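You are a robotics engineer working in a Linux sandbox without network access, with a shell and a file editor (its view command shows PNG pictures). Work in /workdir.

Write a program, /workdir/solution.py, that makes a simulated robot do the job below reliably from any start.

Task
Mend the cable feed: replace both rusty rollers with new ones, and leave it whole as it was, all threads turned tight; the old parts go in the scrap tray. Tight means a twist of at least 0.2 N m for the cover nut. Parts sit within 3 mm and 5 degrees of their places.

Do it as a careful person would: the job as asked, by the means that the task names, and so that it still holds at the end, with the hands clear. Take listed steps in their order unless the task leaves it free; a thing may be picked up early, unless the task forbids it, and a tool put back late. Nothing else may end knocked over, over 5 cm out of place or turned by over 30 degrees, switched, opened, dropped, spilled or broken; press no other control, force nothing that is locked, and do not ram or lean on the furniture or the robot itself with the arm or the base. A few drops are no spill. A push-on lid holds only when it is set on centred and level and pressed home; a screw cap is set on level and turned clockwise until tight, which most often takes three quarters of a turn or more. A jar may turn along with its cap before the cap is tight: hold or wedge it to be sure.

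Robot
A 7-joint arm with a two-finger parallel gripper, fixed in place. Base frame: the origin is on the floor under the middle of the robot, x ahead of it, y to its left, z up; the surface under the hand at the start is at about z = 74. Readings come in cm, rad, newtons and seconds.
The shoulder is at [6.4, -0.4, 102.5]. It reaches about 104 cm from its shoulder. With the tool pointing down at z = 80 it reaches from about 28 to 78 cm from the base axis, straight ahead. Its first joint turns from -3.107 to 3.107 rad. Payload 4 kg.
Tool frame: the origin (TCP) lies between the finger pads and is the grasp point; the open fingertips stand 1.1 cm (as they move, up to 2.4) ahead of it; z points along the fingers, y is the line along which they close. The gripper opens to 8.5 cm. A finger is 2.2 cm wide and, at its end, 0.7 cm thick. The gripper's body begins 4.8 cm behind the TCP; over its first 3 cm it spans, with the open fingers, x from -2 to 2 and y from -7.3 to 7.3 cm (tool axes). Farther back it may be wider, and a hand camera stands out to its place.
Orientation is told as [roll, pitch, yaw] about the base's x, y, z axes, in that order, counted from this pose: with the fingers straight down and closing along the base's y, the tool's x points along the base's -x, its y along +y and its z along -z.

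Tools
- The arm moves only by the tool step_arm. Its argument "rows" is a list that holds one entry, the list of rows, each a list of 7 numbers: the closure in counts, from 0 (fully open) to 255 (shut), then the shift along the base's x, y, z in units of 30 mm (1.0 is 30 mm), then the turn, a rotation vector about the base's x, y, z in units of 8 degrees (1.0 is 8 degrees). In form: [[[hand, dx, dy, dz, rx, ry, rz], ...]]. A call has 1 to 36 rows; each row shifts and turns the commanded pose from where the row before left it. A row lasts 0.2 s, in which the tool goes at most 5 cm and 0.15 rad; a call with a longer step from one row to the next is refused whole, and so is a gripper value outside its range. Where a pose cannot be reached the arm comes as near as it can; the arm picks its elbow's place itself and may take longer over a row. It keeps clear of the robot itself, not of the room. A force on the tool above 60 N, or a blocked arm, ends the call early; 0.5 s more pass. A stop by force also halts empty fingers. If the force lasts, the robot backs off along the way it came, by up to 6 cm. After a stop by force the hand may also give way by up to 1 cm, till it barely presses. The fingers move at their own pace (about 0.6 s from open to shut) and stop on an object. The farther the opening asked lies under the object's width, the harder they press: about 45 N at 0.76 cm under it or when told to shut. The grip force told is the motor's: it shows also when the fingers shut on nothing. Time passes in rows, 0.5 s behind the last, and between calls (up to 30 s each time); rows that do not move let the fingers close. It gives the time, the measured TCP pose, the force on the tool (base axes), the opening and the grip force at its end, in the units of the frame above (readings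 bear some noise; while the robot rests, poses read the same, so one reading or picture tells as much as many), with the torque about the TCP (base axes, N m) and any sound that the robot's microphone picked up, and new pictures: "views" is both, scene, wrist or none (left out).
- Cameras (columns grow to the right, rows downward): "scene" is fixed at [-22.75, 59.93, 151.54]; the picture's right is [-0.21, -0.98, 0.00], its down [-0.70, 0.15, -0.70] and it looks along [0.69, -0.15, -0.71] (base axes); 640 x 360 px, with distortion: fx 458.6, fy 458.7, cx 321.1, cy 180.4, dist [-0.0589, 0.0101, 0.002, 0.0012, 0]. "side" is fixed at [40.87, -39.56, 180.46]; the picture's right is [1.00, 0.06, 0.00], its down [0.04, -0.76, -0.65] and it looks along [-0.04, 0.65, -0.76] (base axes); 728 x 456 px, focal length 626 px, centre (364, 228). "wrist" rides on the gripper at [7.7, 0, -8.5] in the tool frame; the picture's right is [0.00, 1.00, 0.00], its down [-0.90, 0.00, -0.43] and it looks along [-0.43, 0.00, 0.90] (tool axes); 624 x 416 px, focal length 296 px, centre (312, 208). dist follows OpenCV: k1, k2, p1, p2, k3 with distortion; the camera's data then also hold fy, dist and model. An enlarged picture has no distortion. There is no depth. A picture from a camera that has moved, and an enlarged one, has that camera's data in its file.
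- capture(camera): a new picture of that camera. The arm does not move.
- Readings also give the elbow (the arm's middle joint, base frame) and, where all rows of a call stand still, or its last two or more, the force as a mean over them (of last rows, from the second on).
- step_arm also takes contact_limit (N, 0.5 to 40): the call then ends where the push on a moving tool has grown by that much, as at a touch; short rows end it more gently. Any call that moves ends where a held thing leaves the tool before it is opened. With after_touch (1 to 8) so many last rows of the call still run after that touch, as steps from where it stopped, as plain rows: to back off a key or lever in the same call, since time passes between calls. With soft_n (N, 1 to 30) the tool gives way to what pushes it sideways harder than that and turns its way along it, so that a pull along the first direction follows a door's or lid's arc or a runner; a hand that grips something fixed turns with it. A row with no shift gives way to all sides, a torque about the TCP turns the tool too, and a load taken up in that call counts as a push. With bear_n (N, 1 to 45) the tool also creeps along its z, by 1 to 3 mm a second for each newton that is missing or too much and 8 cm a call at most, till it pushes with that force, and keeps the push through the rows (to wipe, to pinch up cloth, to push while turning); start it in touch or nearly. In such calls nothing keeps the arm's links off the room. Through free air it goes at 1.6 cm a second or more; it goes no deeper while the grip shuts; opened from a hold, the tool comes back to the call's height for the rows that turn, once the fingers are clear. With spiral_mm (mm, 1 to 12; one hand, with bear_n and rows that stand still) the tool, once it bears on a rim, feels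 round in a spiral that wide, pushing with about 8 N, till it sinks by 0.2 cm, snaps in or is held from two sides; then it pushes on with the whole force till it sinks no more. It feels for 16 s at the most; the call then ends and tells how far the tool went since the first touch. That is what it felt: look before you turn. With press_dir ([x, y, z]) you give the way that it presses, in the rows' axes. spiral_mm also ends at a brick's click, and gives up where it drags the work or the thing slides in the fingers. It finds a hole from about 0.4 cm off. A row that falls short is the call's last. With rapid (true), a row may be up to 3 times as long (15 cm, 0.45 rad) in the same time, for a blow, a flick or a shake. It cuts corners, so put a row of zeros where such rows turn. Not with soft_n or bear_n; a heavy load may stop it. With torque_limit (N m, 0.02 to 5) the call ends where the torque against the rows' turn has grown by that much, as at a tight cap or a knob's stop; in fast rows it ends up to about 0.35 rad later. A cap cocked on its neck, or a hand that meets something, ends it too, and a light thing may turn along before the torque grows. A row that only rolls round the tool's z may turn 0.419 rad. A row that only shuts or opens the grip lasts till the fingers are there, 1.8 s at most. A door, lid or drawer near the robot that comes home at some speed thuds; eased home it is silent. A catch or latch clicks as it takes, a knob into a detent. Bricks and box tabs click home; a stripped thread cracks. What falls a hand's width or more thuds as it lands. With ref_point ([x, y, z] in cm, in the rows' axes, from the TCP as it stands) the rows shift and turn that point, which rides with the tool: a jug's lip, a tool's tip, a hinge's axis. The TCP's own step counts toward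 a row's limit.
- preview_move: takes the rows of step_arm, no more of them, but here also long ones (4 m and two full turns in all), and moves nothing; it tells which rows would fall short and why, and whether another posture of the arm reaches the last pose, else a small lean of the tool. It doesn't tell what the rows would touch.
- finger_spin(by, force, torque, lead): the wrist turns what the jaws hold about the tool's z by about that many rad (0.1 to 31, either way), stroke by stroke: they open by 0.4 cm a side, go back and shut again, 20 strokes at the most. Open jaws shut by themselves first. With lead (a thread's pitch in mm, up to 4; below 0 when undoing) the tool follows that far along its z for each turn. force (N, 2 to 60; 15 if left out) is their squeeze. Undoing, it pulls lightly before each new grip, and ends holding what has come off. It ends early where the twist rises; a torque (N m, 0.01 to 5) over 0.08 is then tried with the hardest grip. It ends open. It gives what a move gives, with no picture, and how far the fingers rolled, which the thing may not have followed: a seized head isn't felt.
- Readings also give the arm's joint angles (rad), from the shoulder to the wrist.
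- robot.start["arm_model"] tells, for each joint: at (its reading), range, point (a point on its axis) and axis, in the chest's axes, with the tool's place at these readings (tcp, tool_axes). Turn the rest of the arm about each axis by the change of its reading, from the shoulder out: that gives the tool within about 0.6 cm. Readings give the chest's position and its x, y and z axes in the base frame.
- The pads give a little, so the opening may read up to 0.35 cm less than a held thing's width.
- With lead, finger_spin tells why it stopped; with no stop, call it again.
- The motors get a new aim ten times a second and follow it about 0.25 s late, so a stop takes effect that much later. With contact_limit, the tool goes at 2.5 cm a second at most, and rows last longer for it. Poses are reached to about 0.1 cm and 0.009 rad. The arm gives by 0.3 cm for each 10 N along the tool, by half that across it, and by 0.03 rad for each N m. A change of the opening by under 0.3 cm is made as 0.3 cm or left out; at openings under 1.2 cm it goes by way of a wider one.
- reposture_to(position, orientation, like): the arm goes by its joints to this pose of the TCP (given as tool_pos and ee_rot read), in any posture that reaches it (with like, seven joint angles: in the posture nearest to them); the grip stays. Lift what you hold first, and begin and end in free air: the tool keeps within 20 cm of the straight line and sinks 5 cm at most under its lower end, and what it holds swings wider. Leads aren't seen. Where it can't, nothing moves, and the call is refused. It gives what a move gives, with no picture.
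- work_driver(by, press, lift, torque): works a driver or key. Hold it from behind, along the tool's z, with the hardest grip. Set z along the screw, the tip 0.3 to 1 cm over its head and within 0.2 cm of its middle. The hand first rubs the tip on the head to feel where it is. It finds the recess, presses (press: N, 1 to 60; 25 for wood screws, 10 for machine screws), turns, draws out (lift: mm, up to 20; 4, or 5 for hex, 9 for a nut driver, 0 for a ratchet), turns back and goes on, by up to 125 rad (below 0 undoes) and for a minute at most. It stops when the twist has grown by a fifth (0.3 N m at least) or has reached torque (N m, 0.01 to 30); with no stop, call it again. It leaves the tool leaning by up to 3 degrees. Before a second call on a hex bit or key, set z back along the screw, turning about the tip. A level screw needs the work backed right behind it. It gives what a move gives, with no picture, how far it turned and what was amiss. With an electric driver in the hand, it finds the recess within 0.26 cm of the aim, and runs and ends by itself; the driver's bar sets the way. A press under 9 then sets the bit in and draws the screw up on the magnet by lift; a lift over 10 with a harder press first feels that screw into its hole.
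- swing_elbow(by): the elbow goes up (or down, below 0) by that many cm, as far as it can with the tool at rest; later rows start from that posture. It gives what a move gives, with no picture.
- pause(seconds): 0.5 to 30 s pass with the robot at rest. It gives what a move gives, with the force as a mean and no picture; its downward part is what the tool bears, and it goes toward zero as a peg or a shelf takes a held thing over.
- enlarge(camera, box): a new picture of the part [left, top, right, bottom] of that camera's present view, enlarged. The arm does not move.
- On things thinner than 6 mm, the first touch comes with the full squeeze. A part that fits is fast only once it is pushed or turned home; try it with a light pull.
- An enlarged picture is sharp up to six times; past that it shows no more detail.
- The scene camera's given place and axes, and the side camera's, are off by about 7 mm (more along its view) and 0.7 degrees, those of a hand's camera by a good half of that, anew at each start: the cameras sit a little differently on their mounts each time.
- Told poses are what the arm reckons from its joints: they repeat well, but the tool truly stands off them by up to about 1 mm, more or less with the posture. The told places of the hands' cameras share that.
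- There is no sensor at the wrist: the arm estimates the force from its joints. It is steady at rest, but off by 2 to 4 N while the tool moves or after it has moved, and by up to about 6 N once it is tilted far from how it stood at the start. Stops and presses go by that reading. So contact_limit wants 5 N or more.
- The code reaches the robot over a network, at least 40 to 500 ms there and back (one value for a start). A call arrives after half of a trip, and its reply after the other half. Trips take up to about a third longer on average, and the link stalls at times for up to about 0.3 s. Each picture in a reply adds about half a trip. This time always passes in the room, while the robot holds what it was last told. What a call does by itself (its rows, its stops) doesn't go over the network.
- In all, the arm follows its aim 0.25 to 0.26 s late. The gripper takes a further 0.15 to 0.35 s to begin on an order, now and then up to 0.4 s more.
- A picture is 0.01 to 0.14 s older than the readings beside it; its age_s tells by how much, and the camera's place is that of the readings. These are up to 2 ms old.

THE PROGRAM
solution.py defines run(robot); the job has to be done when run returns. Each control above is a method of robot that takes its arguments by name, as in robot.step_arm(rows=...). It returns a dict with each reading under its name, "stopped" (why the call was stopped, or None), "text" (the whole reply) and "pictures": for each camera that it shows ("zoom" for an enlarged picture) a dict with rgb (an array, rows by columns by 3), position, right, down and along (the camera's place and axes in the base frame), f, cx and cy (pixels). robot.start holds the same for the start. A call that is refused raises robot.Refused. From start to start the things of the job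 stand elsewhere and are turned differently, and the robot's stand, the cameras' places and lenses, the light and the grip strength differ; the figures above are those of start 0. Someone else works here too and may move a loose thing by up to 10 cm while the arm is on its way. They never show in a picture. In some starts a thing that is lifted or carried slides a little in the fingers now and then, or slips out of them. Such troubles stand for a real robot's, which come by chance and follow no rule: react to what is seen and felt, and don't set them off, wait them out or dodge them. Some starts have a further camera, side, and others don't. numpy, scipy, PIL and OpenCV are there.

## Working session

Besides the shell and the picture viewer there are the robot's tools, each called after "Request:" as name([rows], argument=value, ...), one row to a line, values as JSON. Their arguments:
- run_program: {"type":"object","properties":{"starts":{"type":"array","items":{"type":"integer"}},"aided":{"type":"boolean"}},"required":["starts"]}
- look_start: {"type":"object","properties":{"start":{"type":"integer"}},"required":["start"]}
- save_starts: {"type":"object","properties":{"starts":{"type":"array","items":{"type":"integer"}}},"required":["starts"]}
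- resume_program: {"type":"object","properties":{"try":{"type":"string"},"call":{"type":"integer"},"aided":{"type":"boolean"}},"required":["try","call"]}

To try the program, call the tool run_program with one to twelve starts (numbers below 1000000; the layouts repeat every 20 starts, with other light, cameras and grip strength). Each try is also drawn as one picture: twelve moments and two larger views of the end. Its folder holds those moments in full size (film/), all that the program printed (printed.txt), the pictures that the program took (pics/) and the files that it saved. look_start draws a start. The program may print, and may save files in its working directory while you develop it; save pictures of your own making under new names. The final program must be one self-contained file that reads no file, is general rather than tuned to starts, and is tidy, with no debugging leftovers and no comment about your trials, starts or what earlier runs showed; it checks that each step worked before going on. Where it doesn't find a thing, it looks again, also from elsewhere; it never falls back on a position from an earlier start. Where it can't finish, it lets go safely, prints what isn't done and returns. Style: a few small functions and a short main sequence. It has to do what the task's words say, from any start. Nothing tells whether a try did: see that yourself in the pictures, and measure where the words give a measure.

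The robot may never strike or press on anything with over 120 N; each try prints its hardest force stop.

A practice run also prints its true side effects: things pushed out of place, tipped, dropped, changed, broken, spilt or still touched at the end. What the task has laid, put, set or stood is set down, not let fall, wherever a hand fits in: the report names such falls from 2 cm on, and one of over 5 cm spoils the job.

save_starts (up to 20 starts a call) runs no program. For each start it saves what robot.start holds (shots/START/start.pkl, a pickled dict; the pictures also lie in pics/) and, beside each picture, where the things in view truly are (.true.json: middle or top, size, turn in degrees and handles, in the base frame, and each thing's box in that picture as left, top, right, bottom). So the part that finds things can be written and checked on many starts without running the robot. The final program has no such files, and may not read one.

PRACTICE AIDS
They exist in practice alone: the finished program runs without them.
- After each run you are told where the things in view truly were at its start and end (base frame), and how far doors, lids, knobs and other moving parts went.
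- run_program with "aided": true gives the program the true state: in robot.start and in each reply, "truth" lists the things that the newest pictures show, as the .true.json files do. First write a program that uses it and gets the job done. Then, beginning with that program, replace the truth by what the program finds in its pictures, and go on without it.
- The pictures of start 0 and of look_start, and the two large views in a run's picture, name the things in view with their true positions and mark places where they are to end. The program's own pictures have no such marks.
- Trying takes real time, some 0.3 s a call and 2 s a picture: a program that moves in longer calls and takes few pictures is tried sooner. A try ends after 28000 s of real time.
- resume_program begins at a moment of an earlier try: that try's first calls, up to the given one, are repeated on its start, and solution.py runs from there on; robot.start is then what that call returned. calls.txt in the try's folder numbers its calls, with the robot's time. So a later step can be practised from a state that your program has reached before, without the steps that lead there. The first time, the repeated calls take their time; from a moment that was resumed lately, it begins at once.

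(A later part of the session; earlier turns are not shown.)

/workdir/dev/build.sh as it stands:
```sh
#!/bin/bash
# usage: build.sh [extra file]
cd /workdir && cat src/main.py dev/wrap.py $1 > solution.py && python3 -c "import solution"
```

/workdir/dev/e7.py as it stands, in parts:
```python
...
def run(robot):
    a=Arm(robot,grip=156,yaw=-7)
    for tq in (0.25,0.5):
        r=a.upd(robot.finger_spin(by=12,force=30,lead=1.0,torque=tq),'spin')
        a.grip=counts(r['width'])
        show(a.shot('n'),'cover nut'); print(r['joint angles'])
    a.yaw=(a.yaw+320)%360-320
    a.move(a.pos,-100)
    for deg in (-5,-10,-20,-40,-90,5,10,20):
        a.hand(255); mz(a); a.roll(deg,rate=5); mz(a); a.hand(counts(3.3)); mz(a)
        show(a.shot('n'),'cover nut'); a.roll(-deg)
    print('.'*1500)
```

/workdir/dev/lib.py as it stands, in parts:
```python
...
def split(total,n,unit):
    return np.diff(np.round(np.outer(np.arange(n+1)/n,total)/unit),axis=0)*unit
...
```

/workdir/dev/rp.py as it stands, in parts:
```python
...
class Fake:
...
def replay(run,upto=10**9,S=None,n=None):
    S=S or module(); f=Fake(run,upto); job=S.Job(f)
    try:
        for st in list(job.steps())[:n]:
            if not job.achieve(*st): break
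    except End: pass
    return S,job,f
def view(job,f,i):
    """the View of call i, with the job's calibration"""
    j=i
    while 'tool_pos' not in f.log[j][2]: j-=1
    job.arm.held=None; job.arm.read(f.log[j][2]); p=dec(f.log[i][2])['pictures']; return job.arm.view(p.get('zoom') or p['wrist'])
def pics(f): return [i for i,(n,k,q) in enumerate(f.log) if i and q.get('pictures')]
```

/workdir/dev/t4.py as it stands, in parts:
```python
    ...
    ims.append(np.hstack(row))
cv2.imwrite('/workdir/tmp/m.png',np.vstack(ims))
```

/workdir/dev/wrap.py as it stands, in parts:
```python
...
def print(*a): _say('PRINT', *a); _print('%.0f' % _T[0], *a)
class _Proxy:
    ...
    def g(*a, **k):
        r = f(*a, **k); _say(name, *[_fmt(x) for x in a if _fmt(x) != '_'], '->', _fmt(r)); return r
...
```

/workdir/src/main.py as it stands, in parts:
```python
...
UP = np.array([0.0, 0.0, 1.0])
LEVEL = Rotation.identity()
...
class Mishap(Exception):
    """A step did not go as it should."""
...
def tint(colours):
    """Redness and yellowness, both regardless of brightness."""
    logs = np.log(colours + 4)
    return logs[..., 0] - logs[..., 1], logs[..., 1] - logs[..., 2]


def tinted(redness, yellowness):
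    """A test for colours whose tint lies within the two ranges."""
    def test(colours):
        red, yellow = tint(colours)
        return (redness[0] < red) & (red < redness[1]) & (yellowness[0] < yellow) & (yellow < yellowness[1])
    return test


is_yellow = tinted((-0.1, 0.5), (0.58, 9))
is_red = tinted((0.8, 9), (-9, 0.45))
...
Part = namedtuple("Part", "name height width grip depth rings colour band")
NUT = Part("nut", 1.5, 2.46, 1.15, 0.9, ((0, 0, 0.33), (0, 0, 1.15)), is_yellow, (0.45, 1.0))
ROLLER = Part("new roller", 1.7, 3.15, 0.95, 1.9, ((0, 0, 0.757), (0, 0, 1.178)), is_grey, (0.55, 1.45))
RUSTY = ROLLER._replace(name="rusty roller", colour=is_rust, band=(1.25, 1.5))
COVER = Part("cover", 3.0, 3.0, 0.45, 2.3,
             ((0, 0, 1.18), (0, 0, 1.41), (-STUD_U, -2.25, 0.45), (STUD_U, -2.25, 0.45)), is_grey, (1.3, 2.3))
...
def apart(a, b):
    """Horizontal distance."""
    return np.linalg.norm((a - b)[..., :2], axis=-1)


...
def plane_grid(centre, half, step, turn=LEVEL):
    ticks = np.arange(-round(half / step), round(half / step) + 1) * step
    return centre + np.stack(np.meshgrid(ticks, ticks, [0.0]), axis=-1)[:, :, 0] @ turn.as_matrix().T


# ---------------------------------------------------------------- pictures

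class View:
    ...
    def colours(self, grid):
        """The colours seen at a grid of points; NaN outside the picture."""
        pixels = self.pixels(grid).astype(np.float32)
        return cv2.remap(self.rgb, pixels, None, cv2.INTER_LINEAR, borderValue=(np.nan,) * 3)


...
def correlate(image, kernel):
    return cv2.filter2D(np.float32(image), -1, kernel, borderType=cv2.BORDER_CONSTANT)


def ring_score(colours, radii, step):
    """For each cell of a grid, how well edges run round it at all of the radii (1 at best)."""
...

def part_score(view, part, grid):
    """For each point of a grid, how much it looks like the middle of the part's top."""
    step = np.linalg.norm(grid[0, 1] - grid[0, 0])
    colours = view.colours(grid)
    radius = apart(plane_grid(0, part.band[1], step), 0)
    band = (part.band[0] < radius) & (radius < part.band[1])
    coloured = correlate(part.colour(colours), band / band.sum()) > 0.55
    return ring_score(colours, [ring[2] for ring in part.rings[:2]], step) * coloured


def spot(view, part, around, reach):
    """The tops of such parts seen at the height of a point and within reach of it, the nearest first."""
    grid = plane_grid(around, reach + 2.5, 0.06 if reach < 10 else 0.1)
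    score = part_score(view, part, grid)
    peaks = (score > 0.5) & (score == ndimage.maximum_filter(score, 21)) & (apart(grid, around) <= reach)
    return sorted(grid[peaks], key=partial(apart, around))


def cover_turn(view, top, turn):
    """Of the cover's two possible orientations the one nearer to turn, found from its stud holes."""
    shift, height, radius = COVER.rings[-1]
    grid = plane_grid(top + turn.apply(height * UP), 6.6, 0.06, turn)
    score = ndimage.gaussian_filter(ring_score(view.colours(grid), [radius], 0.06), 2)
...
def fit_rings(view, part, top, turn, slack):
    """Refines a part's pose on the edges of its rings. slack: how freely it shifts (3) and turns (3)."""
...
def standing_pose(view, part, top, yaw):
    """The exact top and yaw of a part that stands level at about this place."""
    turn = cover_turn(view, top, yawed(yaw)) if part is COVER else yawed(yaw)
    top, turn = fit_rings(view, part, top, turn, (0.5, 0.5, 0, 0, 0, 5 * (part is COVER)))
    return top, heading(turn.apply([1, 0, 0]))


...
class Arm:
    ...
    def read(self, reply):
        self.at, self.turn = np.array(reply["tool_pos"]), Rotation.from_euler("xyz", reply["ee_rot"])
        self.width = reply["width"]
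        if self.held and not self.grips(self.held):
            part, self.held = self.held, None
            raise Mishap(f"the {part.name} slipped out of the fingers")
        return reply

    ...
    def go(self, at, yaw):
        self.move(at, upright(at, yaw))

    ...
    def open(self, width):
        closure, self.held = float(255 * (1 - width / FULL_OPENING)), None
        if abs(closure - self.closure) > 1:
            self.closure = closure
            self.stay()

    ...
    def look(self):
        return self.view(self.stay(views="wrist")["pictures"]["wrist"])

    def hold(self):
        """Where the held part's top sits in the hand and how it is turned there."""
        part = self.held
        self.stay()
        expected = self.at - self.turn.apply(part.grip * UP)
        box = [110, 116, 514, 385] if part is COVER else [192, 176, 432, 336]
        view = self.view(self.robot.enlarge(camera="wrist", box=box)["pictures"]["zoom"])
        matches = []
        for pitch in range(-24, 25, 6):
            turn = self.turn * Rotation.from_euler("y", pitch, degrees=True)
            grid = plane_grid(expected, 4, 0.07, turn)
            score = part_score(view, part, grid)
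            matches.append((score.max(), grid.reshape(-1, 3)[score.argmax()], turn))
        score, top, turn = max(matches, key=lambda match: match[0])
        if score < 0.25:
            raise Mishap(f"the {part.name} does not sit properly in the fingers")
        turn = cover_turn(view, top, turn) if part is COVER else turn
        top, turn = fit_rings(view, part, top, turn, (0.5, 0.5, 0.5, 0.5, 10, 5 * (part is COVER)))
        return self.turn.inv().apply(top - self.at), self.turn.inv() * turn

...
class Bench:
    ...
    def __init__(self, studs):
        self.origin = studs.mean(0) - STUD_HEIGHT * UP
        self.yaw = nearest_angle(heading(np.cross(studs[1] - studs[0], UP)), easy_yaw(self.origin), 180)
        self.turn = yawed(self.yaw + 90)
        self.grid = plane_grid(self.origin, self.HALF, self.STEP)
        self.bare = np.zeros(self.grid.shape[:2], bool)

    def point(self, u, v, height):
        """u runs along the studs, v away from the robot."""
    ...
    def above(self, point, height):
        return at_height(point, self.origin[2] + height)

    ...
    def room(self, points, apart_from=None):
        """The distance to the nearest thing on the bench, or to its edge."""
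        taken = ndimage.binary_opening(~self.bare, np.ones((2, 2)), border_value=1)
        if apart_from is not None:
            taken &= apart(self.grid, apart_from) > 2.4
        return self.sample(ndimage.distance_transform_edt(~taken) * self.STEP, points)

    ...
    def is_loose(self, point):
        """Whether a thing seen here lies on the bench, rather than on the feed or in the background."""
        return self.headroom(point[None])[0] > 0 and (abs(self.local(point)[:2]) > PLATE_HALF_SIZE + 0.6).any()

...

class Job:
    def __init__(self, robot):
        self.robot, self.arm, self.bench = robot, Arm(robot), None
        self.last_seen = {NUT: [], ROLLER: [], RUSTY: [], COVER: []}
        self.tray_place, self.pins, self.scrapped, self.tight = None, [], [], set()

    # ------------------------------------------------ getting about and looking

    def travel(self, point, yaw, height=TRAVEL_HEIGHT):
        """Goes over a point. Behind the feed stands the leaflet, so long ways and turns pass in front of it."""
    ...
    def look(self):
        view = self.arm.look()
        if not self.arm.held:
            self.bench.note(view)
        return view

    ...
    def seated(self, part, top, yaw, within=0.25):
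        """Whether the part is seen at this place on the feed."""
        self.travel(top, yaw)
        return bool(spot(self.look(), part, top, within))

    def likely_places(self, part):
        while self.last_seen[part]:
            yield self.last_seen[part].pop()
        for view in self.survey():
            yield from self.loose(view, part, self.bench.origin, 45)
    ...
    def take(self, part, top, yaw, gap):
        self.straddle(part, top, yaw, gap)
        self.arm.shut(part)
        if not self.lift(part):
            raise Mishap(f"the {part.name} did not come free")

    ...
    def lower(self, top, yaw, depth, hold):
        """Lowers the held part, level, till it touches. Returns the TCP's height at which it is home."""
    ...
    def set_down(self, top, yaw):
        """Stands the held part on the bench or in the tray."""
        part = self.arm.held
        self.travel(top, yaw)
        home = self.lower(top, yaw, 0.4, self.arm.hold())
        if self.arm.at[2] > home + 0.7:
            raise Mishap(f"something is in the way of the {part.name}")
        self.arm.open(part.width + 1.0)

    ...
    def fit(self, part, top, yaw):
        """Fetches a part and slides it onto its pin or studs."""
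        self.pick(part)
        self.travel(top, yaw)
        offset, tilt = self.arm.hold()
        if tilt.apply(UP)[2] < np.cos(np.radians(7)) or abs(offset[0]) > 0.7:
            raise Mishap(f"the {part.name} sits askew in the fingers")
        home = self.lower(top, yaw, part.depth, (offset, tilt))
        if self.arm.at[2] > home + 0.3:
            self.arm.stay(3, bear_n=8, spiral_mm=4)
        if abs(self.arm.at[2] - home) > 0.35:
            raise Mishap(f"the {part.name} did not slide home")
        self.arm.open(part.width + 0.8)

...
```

```bash
cd /workdir && for k in 0 10 17 18; do echo == $k; grep -h " hold \|PRINT" runs/012_start$k/log.txt | cut -c1-110 | head -22; done
cat > dev/zs.py <<'E'
import sys; from rp import *
# zs.py cols run:i,j,k run:...   (montage of logged pictures)
ims=[]; cols=int(sys.argv[1]); W=1872//cols if cols>3 else 624
for a in sys.argv[2:]:
    run,idx=a.split(':'); f=Fake(run)
    z=[i for i in pics(f) if f.log[i][0]=='enlarge']
    for i in idx.split(','):
        i=z[int(i[1:])] if i[0]=='z' else int(i)
        p=dec(f.log[i][2])['pictures']; im=cv2.resize(list(p.values())[0]['rgb'][:,:,::-1],(W,W*2//3),interpolation=cv2.INTER_AREA); cv2.putText(im,f'{run[-7:]} #{i}',(4,16),0,0.5,(0,255,255),1); ims.append(im)
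while len(ims)%cols: ims.append(np.zeros_like(ims[0]))
cv2.imwrite('/workdir/tmp/m.png',np.vstack([np.hstack(ims[i:i+cols]) for i in range(0,len(ims),cols)]))
E
cd dev && python3 zs.py 4 012_start0:z0,z1,z10,z11 012_start10:z0,z8,z9,z10 012_start17:z0,z1,z4,z5 012_start18:z0,z1,z2,z3
```

```text
== 0
 170.6 #64 hold -> ([-0.15 -0.02 -0.93],R[-0.4  0.9 -0. ])
 296.7 #118 hold -> ([-0.07 -0.02 -0.92],R[-1.4  0.3 -0. ])
 323.4 #137 hold -> ([ 0.04  0.   -0.38],R[-0.4 -0.4  0. ])
 358.7 #161 hold -> ([-0.09  0.01 -0.89],R[-0.5  0.2 -0. ])
 387.5 #181 hold -> ([ 0.   -0.01 -0.78],R[0.2 0.1 0. ])
 423.4 #204 hold -> ([ 0.17 -0.01 -0.94],R[ 0.3 -9.7 -0. ])
 423.4 #204 PRINT fit a new roller: the new roller sits askew in the fingers
 427.6 #207 hold -> ([ 0.17 -0.01 -0.95],R[ 0.3 -9.6 -0. ])
 464.6 #232 hold -> ([ 0.03 -0.   -0.99],R[-0.1 -0.1  0. ])
 495.5 #253 hold -> ([ 0.01  0.   -0.92],R[-0.2 -0.3  0. ])
 526.4 #274 hold -> ([ 0.03  0.03 -0.46],R[-1.6  1.3 -0.8])
 555.6 #295 hold -> ([-1.82  0.16  0.21],R[ 0.7 11.   0.1])
 555.6 #295 PRINT put on a nut: the nut sits askew in the fingers
 558.6 #298 hold -> ([-0.22 -0.02 -0.97],R[-0.2 -0.3  0. ])
 589.0 #322 hold -> ([-2.01  0.19  0.52],R[-1.3 11.5 -0.1])
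 589.0 #322 PRINT put on a nut: the nut sits askew in the fingers
 592.1 #325 hold -> ([-0.11 -0.02 -0.98],R[-0.6  0.4 -0. ])
 624.0 #349 hold -> ([-2.27  0.22  0.85],R[-0.1 14.9 -0. ])
 624.0 #349 PRINT put on a nut: the nut sits askew in the fingers
 626.9 #352 hold -> ([-0.12 -0.02 -0.99],R[-0.4 -0.9 -0. ])
 658.9 #377 hold -> ([-1.42  0.13 -0.29],R[-0.8  2.8 -0. ])
 658.9 #377 PRINT put on a nut: the nut sits askew in the fingers
== 10
 175.2 #63 hold -> ([-0.15  0.   -0.93],R[-0.4 -0.1  0. ])
 309.3 #115 hold -> ([-0.55  0.01 -1.21],R[-0.2  0.3  0. ])
 339.4 #134 hold -> ([-0.03  0.   -0.38],R[-0.3 -0.7 -0.4])
 378.2 #158 hold -> ([ 0.02  0.01 -0.87],R[-0.5 -0.1  0. ])
 411.1 #178 hold -> ([ 0.05 -0.01 -0.81],R[ 0.2 -0.2 -0. ])
 449.9 #201 hold -> ([ 0.03  0.   -0.93],R[-0.1  0.  -0. ])
 495.5 #228 hold -> ([ 0.02  0.   -0.96],R[-0.   0.1 -0. ])
 528.3 #249 hold -> ([-0.03  0.01 -0.4 ],R[-0.6 -0.6 -0.5])
 560.6 #270 hold -> ([-1.15  0.19 -0.46],R[0.4 2.3 0. ])
 560.6 #270 PRINT put on a nut: the nut sits askew in the fingers
 565.3 #273 hold -> ([-0.83  0.27 -0.9 ],R[-9.1  2.4 -0.2])
 600.0 #298 hold -> ([-1.67  0.22  0.21],R[ 0.1 13.2  0. ])
 600.0 #298 PRINT put on a nut: the nut sits askew in the fingers
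 603.2 #301 hold -> ([-1.38 -0.18 -0.32],R[0.2 4.4 0. ])
 608.0 #304 PRINT While letting go: something is in the way of the nut
 611.8 #308 hold -> ([-0.13 -0.01 -1.03],R[ 0.  -2.5 -0. ])
 647.7 #333 hold -> ([-1.44  0.23 -0.18],R[-1.7  5.8 -0.1])
 647.7 #333 PRINT put on a nut: the nut sits askew in the fingers
 651.0 #336 hold -> ([-1.93  0.27  0.55],R[-3.2 12.1 -0.3])
 655.6 #339 PRINT While letting go: something is in the way of the nut
 659.4 #343 hold -> ([-1.42 -0.08 -0.12],R[-0.4 13.2 -0. ])
 664.3 #346 PRINT While letting go: something is in the way of the nut
== 17
 167.2 #66 hold -> ([-1.42  0.11 -0.25],R[ 0.4  4.3 -0. ])
 171.3 #69 PRINT take off a nut: something is in the way of the nut
 174.8 #73 hold -> ([-1.38  0.12 -0.03],R[ 9.1 13.1  1. ])
 179.0 #76 PRINT While letting go: something is in the way of the nut
 182.4 #80 hold -> ([-1.37  0.11 -0.32],R[-6.1  5.2  0. ])
 186.7 #83 PRINT While letting go: something is in the way of the nut
 190.3 #87 hold -> ([-1.01 -0.2  -0.83],R[-0.2  4.6 -0. ])
 317.6 #141 PRINT take off a nut: the nut does not sit properly in the fingers
 320.2 #144 hold -> ([-1.84 -0.02  0.31],R[ 1.5 30.1  0.1])
 348.2 #165 hold -> ([ 0.    0.   -0.37],R[-0.3 -0.6 -0.5])
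 352.5 #168 PRINT take off the cover: something is in the way of the cover
 356.7 #172 hold -> ([-0.05 -0.   -0.44],R[-0.3 -0.2  1.7])
 395.8 #198 hold -> ([ 0.06  0.01 -0.94],R[-0.5  0.2 -0. ])
 424.5 #218 hold -> ([ 0.04  0.   -0.85],R[-0.   0.4 -0. ])
 465.9 #243 hold -> ([-0.07 -0.   -0.72],R[0.1 0.2 0. ])
 506.9 #270 hold -> ([-0.02  0.   -0.89],R[-0.1  0.2 -0. ])
 538.9 #291 hold -> ([-0.07 -0.   -0.51],R[-0.1 -1.  -4. ])
 585.1 #330 PRINT put on a nut: the nut is not where it was seen
 623.7 #365 PRINT put on a nut: the nut is not where it was seen
 663.9 #400 PRINT put on a nut: the nut is not where it was seen
 703.2 #435 PRINT put on a nut: the nut is not where it was seen
 742.7 #470 PRINT put on a nut: the nut is not where it was seen
== 18
 184.7 #67 hold -> ([-1.6  -0.12 -0.06],R[ 2.  12.7  0.1])
 190.1 #70 PRINT take off a nut: something is in the way of the nut
 194.3 #74 PRINT While letting go: the nut does not sit properly in the fingers
 198.0 #77 hold -> ([-0.03 -0.01 -1.11],R[-0.5 -1.9 -0. ])
 339.2 #132 hold -> ([-1.49  0.2  -0.18],R[-8.5  7.2 -0.5])
 344.4 #135 PRINT take off a nut: something is in the way of the nut
 348.5 #139 hold -> ([-1.43 -0.11 -0.28],R[-0.6  5.4 -0.1])
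 353.9 #142 PRINT While letting go: something is in the way of the nut
 358.3 #146 hold -> ([-0.03 -0.02 -1.07],R[-1.8 -1.8 -0.1])
 390.6 #166 hold -> ([ 0.02 -0.01 -0.37],R[-0.1 -0.9 -0.4])
 429.7 #190 hold -> ([ 0.03 -0.01 -0.96],R[-0.2 -0.3  0. ])
 462.6 #210 hold -> ([-0.02 -0.02 -0.84],R[ 0.4 -0.6 -0. ])
 500.0 #231 hold -> ([-0.09 -0.01 -0.85],R[-0.   0.1 -0. ])
 536.6 #252 hold -> ([ 0.01 -0.01 -0.9 ],R[ 0.1 -0.4 -0. ])
 570.9 #273 hold -> ([-0.09 -0.01 -0.44],R[-0.2 -0.8 -0.2])
 606.4 #294 hold -> ([-1.47  0.25 -0.16],R[ 2.2 -1.   0.1])
 606.4 #294 PRINT put on a nut: the nut sits askew in the fingers
 609.9 #297 hold -> ([-1.46 -0.1  -0.34],R[ 0.2 16.7  0. ])
 645.7 #321 hold -> ([-1.4   0.19 -0.35],R[-0.4  3.2 -0. ])
 645.7 #321 PRINT put on a nut: the nut sits askew in the fingers
 649.8 #324 hold -> ([-0.07 -0.02 -1.07],R[0.  0.5 0. ])
 687.6 #349 hold -> ([-2.    0.31  0.54],R[-2.1 10.3 -0.3])
```

View /workdir/tmp/m.png

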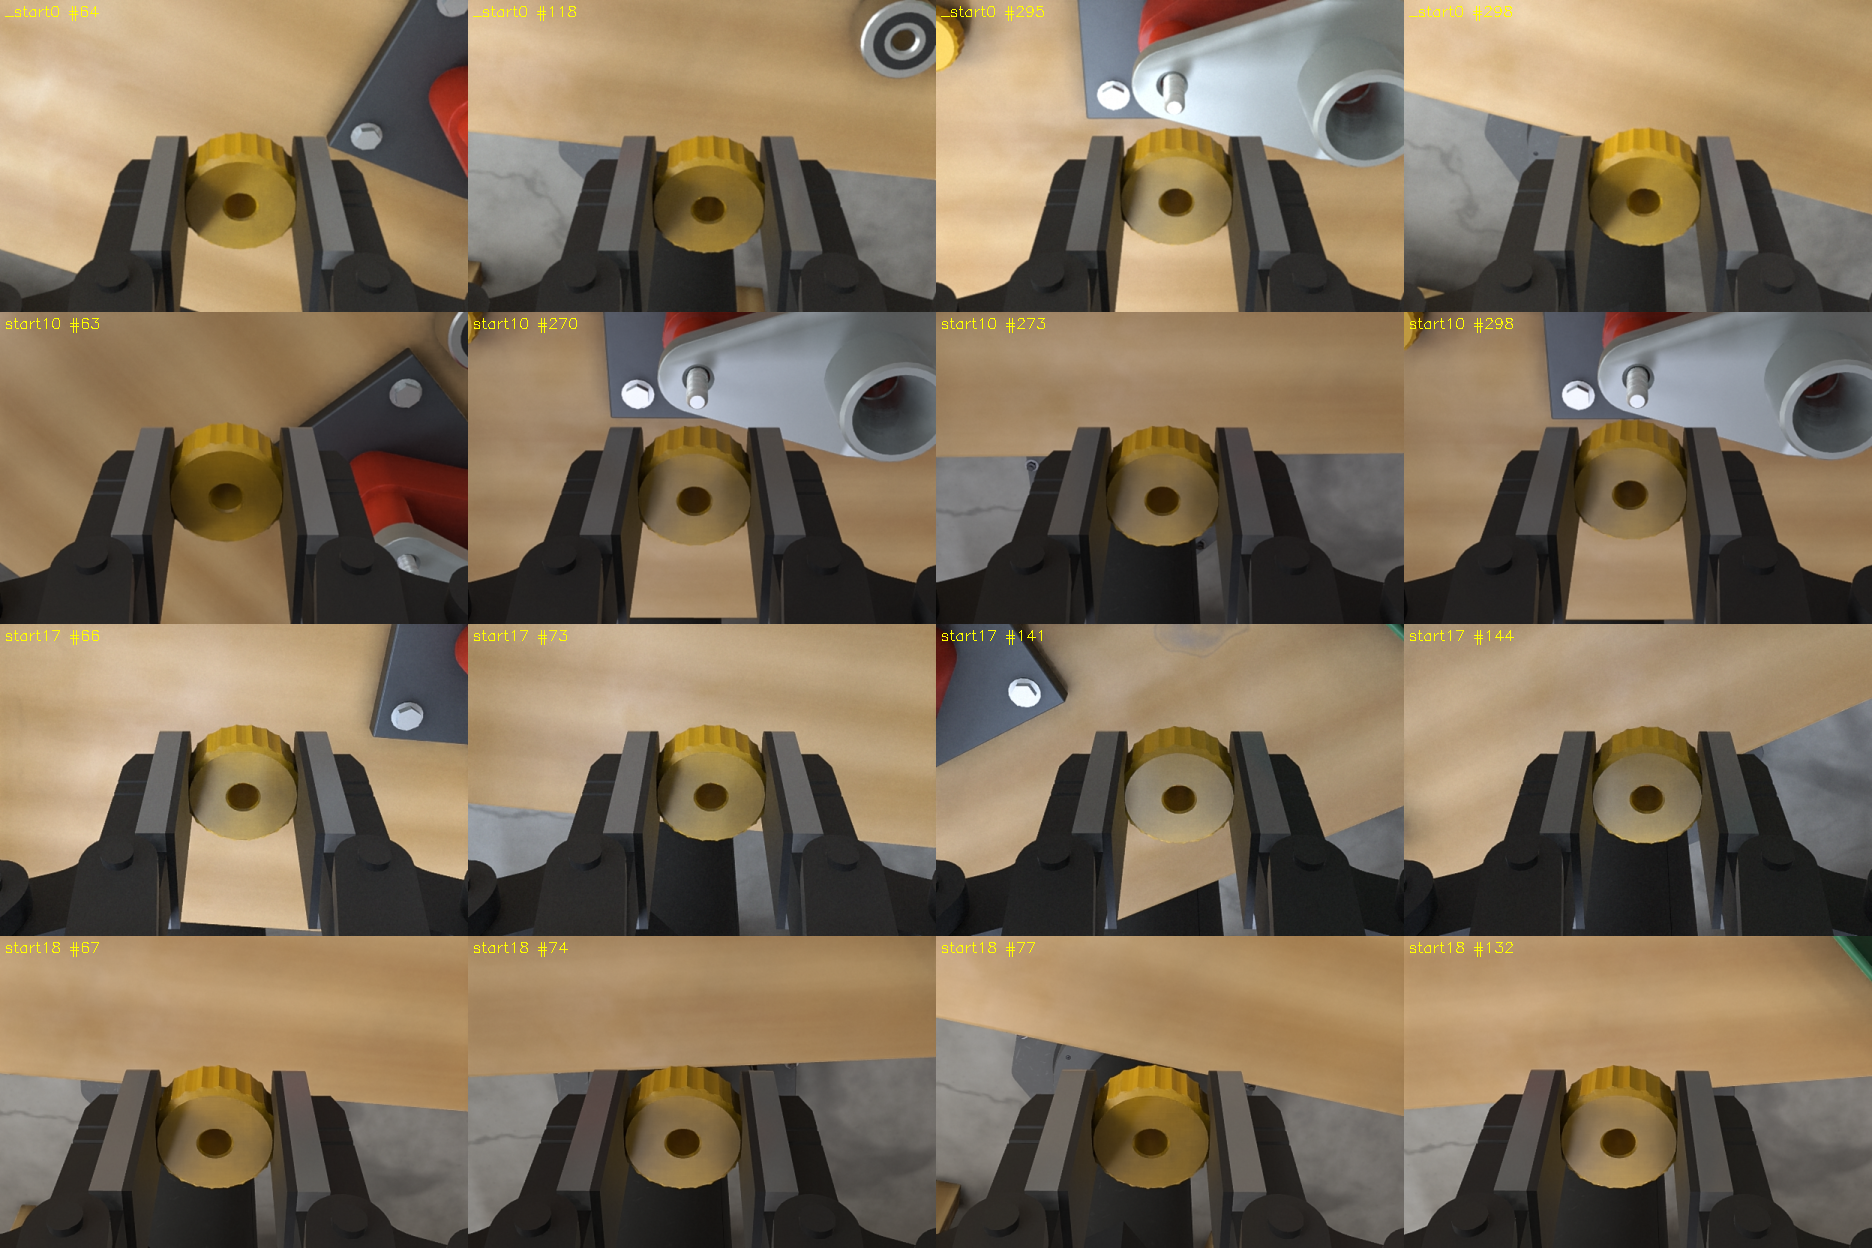

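```bash
cd /workdir && grep -h "#16[0-9] \|#17[0-6] \|#28[4-9] \|#29[0-6] " runs/012_start17/log.txt | cut -c1-170
cd dev && cat > t6.py <<'E'
from rp import *
from scipy import ndimage
import sys
np.set_printoptions(precision=2,suppress=True,linewidth=200)
T=[];F=[]
for run in sys.argv[1:]:
    S,job,f=replay(run,n=2); b=job.bench
    part=S.NUT._replace(colour=lambda c:np.isfinite(c[...,0]))
    for i in pics(f)[1::2]:
        if f.log[i][0]=='enlarge': continue
        truth=[np.array(t['centre'])+[0,0,.75] for t in f.log[i][2]['truth'] if t['name']=='cover nut']
        v=view(job,f,i); g=S.plane_grid(b.above(job.arm.at,1.5),22,0.1); sc=S.part_score(v,part,g)
        pk=(sc>0.35)&(sc==ndimage.maximum_filter(sc,21))
        for p,s in zip(g[pk],sc[pk]):
            if not b.is_loose(p): continue
            gg=S.plane_grid(p,1.6,0.05); r=S.apart(gg,p); red,yel=S.tint(v.colours(gg)); m=(r>0.45)&(r<1.0)
            d=min([np.linalg.norm(p-t) for t in truth]+[9])
            row=(s,np.nanmedian(red[m]),np.nanmedian(yel[m]),job.arm.at[2],i)
            if d<0.6: T.append(row)
            elif d>2.5: F.append(row)
T=np.array(T);F=np.array(F); print(len(T),len(F)); print(np.nanpercentile(T,[0,5,20,50,100],axis=0))
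F=F[(F[:,2]>0.22)]; print(F[np.argsort(-F[:,0])][:15])
E
python3 t6.py 012_start0 012_start10 012_start17 012_start18 2>&1 | grep -v Warn | tail -30
```

```text
 342.3 #160    . step_a 1  [49.18, 27.89, 82.79] [   0.1    0.  -134.8] F [0.9, 1.3, -0.5] Mz 0.08 w 3.0 45.1
 344.6 #161    . step_a 8 {'contact_limit': 12} [49.11, 27.9, 85.95] [   0.1    0.1 -134.8] F [-0.2, 0.6, -2.7] Mz -0.05 w 3.0 45.0
 344.6 #161 parking cover [49.11 27.9  85.95] -> [45.54 17.12 76.93]
 345.6 #162    . step_a 1  [49.13, 27.92, 86.88] [  -0.3   -0.2 -134.9] F [-0.2, 2.0, -2.2] Mz -0.04 w 3.0 45.0
 347.2 #163    . step_a 3  [45.52, 17.07, 86.9] [   0.1   -0.1 -135.3] F [-0.8, 1.3, -2.2] Mz 0.06 w 3.0 44.2
 348.2 #164    . step_a 1  [45.55, 17.1, 86.92] [   0.1    0.  -135.3] F [-0.7, 1.4, -2.4] Mz 0.01 w 3.0 44.9
 348.2 #165 hold -> ([ 0.    0.   -0.37],R[-0.3 -0.6 -0.5])
 349.9 #166    . step_a 2  [45.59, 17.12, 79.37] [   0.1    0.6 -134.5] F [0.8, 1.8, -1.3] Mz 0.04 w 3.0 44.5
 350.8 #167    . step_a 1  [45.63, 17.25, 78.66] [   1.3    0.6 -134.3] F [1.2, 2.7, 6.9] Mz 0.09 w 3.0 44.6
 352.5 #168    . step_a 6 {'contact_limit': 7} [45.7, 17.44, 78.4] [   1.8    0.8 -134.1] F [0.6, 1.1, 1.1] Mz 0.03 w 3.0 44.2 TOUCH
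 352.5 #168 lower [45.54 17.12 76.93] -135.03 0.40 ([ 0.    0.   -0.37],R[-0.3 -0.6 -0.5]) -> 77.30
 352.5 #168 PRINT take off the cover: something is in the way of the cover
 352.5 #168 parking cover [45.7  17.44 78.4 ] -> [31.54 32.32 76.93]
 353.8 #169    . step_a 3  [45.72, 17.4, 86.94] [  -0.1   -0.1 -134.2] F [1.7, 1.4, -2.6] Mz 0.02 w 3.0 44.5
 355.8 #170    . step_a 6  [31.53, 32.37, 86.9] [   0.     0.  -134.8] F [2.0, 1.7, -1.5] Mz 0.11 w 3.0 44.9
 356.7 #171    . step_a 1  [31.54, 32.35, 86.89] [  -0.1    0.  -134.8] F [1.5, 1.7, -1.7] Mz 0.06 w 3.0 44.2
 356.7 #172 hold -> ([-0.05 -0.   -0.44],R[-0.3 -0.2  1.7])
 358.6 #173    . step_a 2  [31.53, 32.24, 79.38] [   0.2    0.4 -136.8] F [0.5, 1.1, -1.3] Mz -0.02 w 3.0 45.1
 359.5 #174    . step_a 1  [31.45, 32.36, 78.38] [   0.2    0.3 -136.8] F [0.9, 0.9, 0.1] Mz 0.0 w 3.0 44.6
 361.5 #175    . step_a 6 {'contact_limit': 7} [31.53, 32.26, 77.38] [   0.1    0.6 -136.8] F [-0.8, -0.2, 4.5] Mz -0.01 w 3.0 44.8
 361.5 #175 lower [31.54 32.32 76.93] -135.03 0.40 ([-0.05 -0.   -0.44],R[-0.3 -0.2  1.7]) -> 77.37
 363.2 #176    . step_a 1  [31.54, 32.25, 77.37] [   0.1    0.6 -136.8] F [0.5, 1.1, -0.1] Mz -0.02 w 3.96 0.1
 528.0 #284    . step_a 1  [31.47, 32.26, 79.52] [   0.1   -0.1 -136.5] F [-0.8, 2.5, -0.1] Mz 0.11 w 4.56 0.1
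 530.5 #285    . step_a 9 {'contact_limit': 7} [31.52, 32.18, 77.36] [  -0.2    0.2 -136. ] F [2.0, 1.7, -0.1] Mz 0.1 w 4.56 0.0
 532.5 #286    . step_a 1  [31.53, 32.17, 77.4] [  -0.3    0.3 -136.1] F [2.4, 2.0, 0.1] Mz 0.14 w 3.0 44.7
 534.8 #287    . step_a 8 {'contact_limit': 12} [31.51, 32.16, 80.56] [  -0.2    0.3 -136.1] F [1.7, 1.5, -2.7] Mz -0.01 w 3.0 44.7
 536.1 #288    . step_a 2  [31.49, 32.15, 86.91] [  -0.2   -0.1 -136. ] F [0.6, 1.4, -2.6] Mz -0.07 w 3.0 45.2
 538.0 #289    . step_a 5  [49.2, 27.95, 86.96] [   0.3    0.3 -135.3] F [0.6, 3.1, -2.7] Mz -0.08 w 3.0 44.5
 538.9 #290    . step_a 1  [49.17, 27.92, 86.89] [   0.3    0.3 -135.3] F [0.4, 3.4, -2.8] Mz -0.06 w 3.0 45.1
 538.9 #291 hold -> ([-0.07 -0.   -0.51],R[-0.1 -1.  -4. ])
 540.3 #292    . step_a 1  [49.02, 27.83, 86.76] [  -0.1    0.6 -131. ] F [0.4, 2.3, -2.8] Mz 0.02 w 3.0 45.4
 541.2 #293    . step_a 1  [49.13, 27.86, 85.66] [   0.3    1.  -131. ] F [0.4, 2.2, -2.9] Mz 0.1 w 3.0 45.2
 544.9 #294    . step_a 13 {'contact_limit': 7} [49.17, 27.88, 82.91] [   0.    1. -131.] F [1.1, 2.8, -1.6] Mz 0.0 w 3.0 45.5 TOUCH
 544.9 #294 lower [49.14 27.92 82.33] -135.03 2.30 ([-0.07 -0.   -0.51],R[-0.1 -1.  -4. ]) -> 82.83
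 546.2 #295    . step_a 1  [49.15, 27.88, 82.91] [   0.4    1.3 -131. ] F [1.3, 2.5, -1.7] Mz 0.05 w 3.87 0.1
 547.3 #296    . step_a 2  [49.13, 27.82, 87.01] [   0.    -0.2 -131. ] F [-0.7, 2.2, -0.9] Mz -0.01 w 3.87 0.1
145 121
[[  0.41   0.11   0.48  81.04  70.  ]
 [  0.5    0.14   0.54  81.07 122.6 ]
 [  0.82   0.14   0.65  81.14 218.8 ]
 [  0.88   0.21   0.88  86.89 331.  ]
 [  0.92   0.25   1.5   93.89 470.  ]]
[[  0.4    0.23   1.4   89.08  12.  ]
 [  0.4    0.36   0.3   86.9  438.  ]
 [  0.38   0.24   1.45  89.11  12.  ]
 [  0.37   0.33   0.26  86.89 256.  ]
 [  0.37   0.21   0.38  86.93 150.  ]
 [  0.37   0.17   0.35  86.86 284.  ]
 [  0.37   0.22   0.38  86.97  90.  ]
 [  0.36  -0.54   0.29  86.93 150.  ]
 [  0.36   0.28   1.5   89.05  12.  ]]
```

```bash
cd /workdir && grep -c spiral_mm runs/012_*/log.txt; grep -h -B2 spiral_mm runs/012_*/log.txt | cut -c1-200 | head; cd dev && cat > t7.py <<'E'
from rp import *
import sys
np.set_printoptions(precision=3,suppress=True,linewidth=200)
for run in sys.argv[1:]:
    f=Fake(run); cmd=None; E=[]; G=[]; prev=None
    for n,kw,q in f.log:
        if 'tool_pos' not in q: continue
        at=np.array(q['tool_pos'])
        if n=='reposture_to': cmd=np.array(kw['position'])
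        elif n=='step_arm' and cmd is not None:
            d=np.array(kw['rows'][0])[:,1:4].sum(0)*3; cmd=cmd+d
            if q['stopped']:
                if 'changed by as much' in q['stopped']: cmd[2]=at[2]
                else: cmd=at.copy()
            elif np.linalg.norm(d)>0.5 and abs(np.array(q['force'])).max()<5: E.append(at-cmd); G.append(at-prev-d)
        prev=at
    E=np.array(E);G=np.array(G); print(run,'meas-cmd mean',E.mean(0),'sd',E.std(0),' meas-target sd',G.std(0),'max',abs(E).max(0),abs(G).max(0)); print(E[::25,:2].round(2).tolist())
E
python3 t7.py 012_start0 012_start10 012_start17 012_start18
cat > t8.py <<'E'
from rp import *
import sys
np.set_printoptions(precision=2,suppress=True,linewidth=200)
D=[]
for run in sys.argv[1:]:
    S,job,f=replay(run,n=1)
    for i in pics(f):
        if f.log[i][0]=='enlarge' and abs(f.log[i-1][2]['width']-2.46)<0.2:
            v=view(job,f,i); t=[np.array(t['centre']) for t in f.log[i][2]['truth'] if t['name']=='cover nut']; t=min(t,key=lambda p:np.linalg.norm(p-job.arm.at))
            D.append((v,job.arm.at,job.arm.turn,job.arm.turn.inv().apply(t-job.arm.at)+[0,0,.75]))
print(len(D),np.mean([d[3] for d in D],0),np.std([d[3] for d in D],0))
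for r0,r1 in ((.33,1.15),(.34,1.16),(.34,1.17),(.35,1.17),(.34,1.18)):
    part=S.NUT._replace(rings=((0,0,r0),(0,0,r1)),colour=lambda c:np.isfinite(c[...,0])); O=[]
    for v,at,turn,t in D:
        g=S.plane_grid(at-turn.apply([0,0,1.15]),4,0.07,turn); sc=S.part_score(v,part,g)
        top,tn=S.fit_rings(v,part,g.reshape(-1,3)[sc.argmax()],turn,(0.5,0.5,0.5,0.5,10,0))
        O.append(np.r_[turn.inv().apply(top-at)-t,(turn.inv()*tn).as_rotvec(degrees=True)[:2],sc.max()])
    O=np.array(O); print(r0,r1,O.mean(0),O.std(0),O[:,-1].min())
E
python3 t8.py 012_start0 012_start10 012_start17 012_start18
```

```text
runs/012_start0/log.txt:0
runs/012_start10/log.txt:0
runs/012_start17/log.txt:0
runs/012_start18/log.txt:0
012_start0 meas-cmd mean [-0.009 -0.007 -0.011] sd [0.034 0.034 0.048]  meas-target sd [0.043 0.044 0.071] max [0.097 0.102 0.32 ] [0.13 0.14 0.35]
[[-0.01, 0.05], [-0.03, -0.02], [0.01, 0.05], [-0.03, -0.03], [0.02, -0.04], [-0.03, -0.05], [-0.03, 0.02]]
012_start10 meas-cmd mean [-0.004  0.001 -0.006] sd [0.037 0.037 0.059]  meas-target sd [0.046 0.048 0.083] max [0.111 0.116 0.38 ] [0.13 0.13 0.44]
[[0.09, 0.01], [-0.01, 0.03], [0.01, 0.02], [0.0, 0.03], [-0.02, 0.01], [0.04, -0.04], [-0.04, -0.06], [-0.01, -0.0]]
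012_start17 meas-cmd mean [ 0.135  0.203 -0.   ] sd [0.097 0.137 0.05 ]  meas-target sd [0.051 0.042 0.068] max [0.312 0.37  0.29 ] [0.14 0.11 0.3 ]
[[-0.05, 0.02], [-0.07, 0.0], [-0.06, -0.04], [0.13, 0.27], [0.2, 0.32], [0.2, 0.27], [0.13, 0.26], [0.17, 0.3]]
012_start18 meas-cmd mean [-0.008 -0.001 -0.   ] sd [0.033 0.036 0.047]  meas-target sd [0.046 0.048 0.063] max [0.081 0.098 0.29 ] [0.12 0.16 0.32]
[[0.01, -0.03], [-0.06, -0.03], [-0.06, 0.0], [-0.07, 0.0], [-0.0, 0.05], [0.02, 0.01], [-0.0, -0.04], [-0.03, 0.01]]
55 [ 0.01 -0.01 -1.08] [0.07 0.04 0.09]
0.33 1.15 [-0.11 -0.    0.1  -0.44 -0.36  0.66] [0.06 0.04 0.06 0.55 0.84 0.08] 0.5525113940238953
0.34 1.16 [-0.04 -0.    0.01 -0.53 -0.36  0.66] [0.05 0.04 0.06 0.58 0.76 0.08] 0.5382630825042725
0.34 1.17 [ 0.02 -0.   -0.07 -0.49 -0.35  0.66] [0.05 0.04 0.06 0.56 0.78 0.08] 0.5216658711433411
0.35 1.17 [ 0.04 -0.   -0.08 -0.58 -0.38  0.66] [0.05 0.04 0.05 0.64 0.72 0.08] 0.5216658711433411
0.34 1.18 [ 0.09 -0.   -0.15 -0.45 -0.37  0.66] [0.05 0.04 0.06 0.55 0.85 0.08] 0.5112540125846863
```

```bash
cd /workdir && python3 - <<'E'
s=open('src/main.py').read()
def rep(a,b,n=1):
    global s
    assert s.count(a)>=1,a
    s=s.replace(a,b)
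rep("is_yellow = tinted((-0.1, 0.5), (0.58, 9))","is_yellow = tinted((-0.1, 0.4), (0.33, 9))")
rep("((0, 0, 0.33), (0, 0, 1.15))","((0, 0, 0.34), (0, 0, 1.163))")
rep('''def part_score(view, part, grid):
    """For each point of a grid, how much it looks like the middle of the part's top."""
    step = np.linalg.norm(grid[0, 1] - grid[0, 0])
    colours = view.colours(grid)
    radius = apart(plane_grid(0, part.band[1], step), 0)
    band = (part.band[0] < radius) & (radius < part.band[1])
    coloured = correlate(part.colour(colours), band / band.sum()) > 0.55
    return ring_score(colours, [ring[2] for ring in part.rings[:2]], step) * coloured


def spot(view, part, around, reach):
    """The tops of such parts seen at the height of a point and within reach of it, the nearest first."""
    grid = plane_grid(around, reach + 2.5, 0.06 if reach < 10 else 0.1)
    score = part_score(view, part, grid)
    peaks = (score > 0.5) & (score == ndimage.maximum_filter(score, 21)) & (apart(grid, around) <= reach)
    return sorted(grid[peaks], key=partial(apart, around))
''','''def spot(view, part, around, reach):
    """The tops of such parts seen at the height of a point and within reach of it, the nearest first."""
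    step = 0.06 if reach < 10 else 0.1
    grid = plane_grid(around, reach + 2.5, step)
    colours = view.colours(grid)
    score = ring_score(colours, [radius for *_, radius in part.rings[:2]], step)
    peaks = (score > 0.5) & (score == ndimage.maximum_filter(score, 21)) & (apart(grid, around) <= reach)
    distance = apart(plane_grid(0, part.band[1], step), 0)
    band = (part.band[0] < distance) & (distance < part.band[1])
    coloured = correlate(part.colour(colours), band / band.sum()) > 0.55
    return sorted(grid[peaks & coloured], key=partial(apart, around))
''')
rep('''            score = part_score(view, part, grid)
            matches''','''            score = ring_score(view.colours(grid), [radius for *_, radius in part.rings[:2]], 0.07)
            matches''')
rep('''        if score < 0.25:
            raise Mishap(f"the {part.name} does not sit properly in the fingers")
''','''        if score < 0.35:
            return None
''')
rep('"""Where the held part\'s top sits in the hand and how it is turned there."""','"""Where the held part\'s top sits in the hand and how it is turned there; None if it is not to be seen."""')
rep("(0.5, 0.5, 0.5, 0.5, 10, 5 * (part is COVER))","(0.5, 0.5, 0.5, 0, 10, 5 * (part is COVER))")
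rep('''        home = self.lower(top, yaw, 0.4, self.arm.hold())
        if self.arm.at[2] > home + 0.7:''','''        hold = self.arm.hold()
        home = self.lower(top, yaw, 0.4 if hold else 1.5, hold or (-part.grip * UP, LEVEL))
        if self.arm.at[2] > home + (0.7 if hold else 2.0):''')
rep('''        offset, tilt = self.arm.hold()
        if tilt.apply(UP)[2] < np.cos(np.radians(7)) or abs(offset[0]) > 0.7:
            raise Mishap(f"the {part.name} sits askew in the fingers")
        home = self.lower(top, yaw, part.depth, (offset, tilt))''','''        hold = self.arm.hold()
        if not hold or abs(hold[0][0]) > 0.7 or hold[1].apply(UP)[2] < np.cos(np.radians(7)):
            raise Mishap(f"the {part.name} sits askew in the fingers")
        home = self.lower(top, yaw, part.depth, hold)''')
rep('''        self.bare = np.zeros(self.grid.shape[:2], bool)
''','''        self.bare = np.zeros(self.grid.shape[:2], bool)
        self.last_seen = {NUT: [], ROLLER: [], RUSTY: [], COVER: []}
''')
rep('''        if apart_from is not None:
            taken &=''','''        for top in sum(self.last_seen.values(), []):
            taken |= apart(self.grid, top) < 1.6
        if apart_from is not None:
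            taken &=''')
rep('''        self.last_seen = {NUT: [], ROLLER: [], RUSTY: [], COVER: []}
        self.tray_place''','''        self.tray_place''')
i=s.index('class Job'); s=s[:i]+s[i:].replace('self.last_seen','self.bench.last_seen')
rep('''            self.bench.last_seen[part].append(top)
            self.travel(top, yaw)
            self.arm.go(top + (part.grip + 4.5) * UP, yaw)
            view = self.arm.look()
            for top in spot(view, part, top, 1.5):
                return self.take(part, *standing_pose(view, part, top, yaw), gap=1.6)
''','''            self.travel(top, yaw)
            self.arm.go(top + (part.grip + 4.5) * UP, yaw)
            view = self.arm.look()
            for close in spot(view, part, top, 1.5):
                return self.take(part, *standing_pose(view, part, close, yaw), gap=1.6)
            self.bench.last_seen[part].append(top)
''')
open('src/main.py','w').write(s)
E
dev/build.sh
```

```text
(no output)
```

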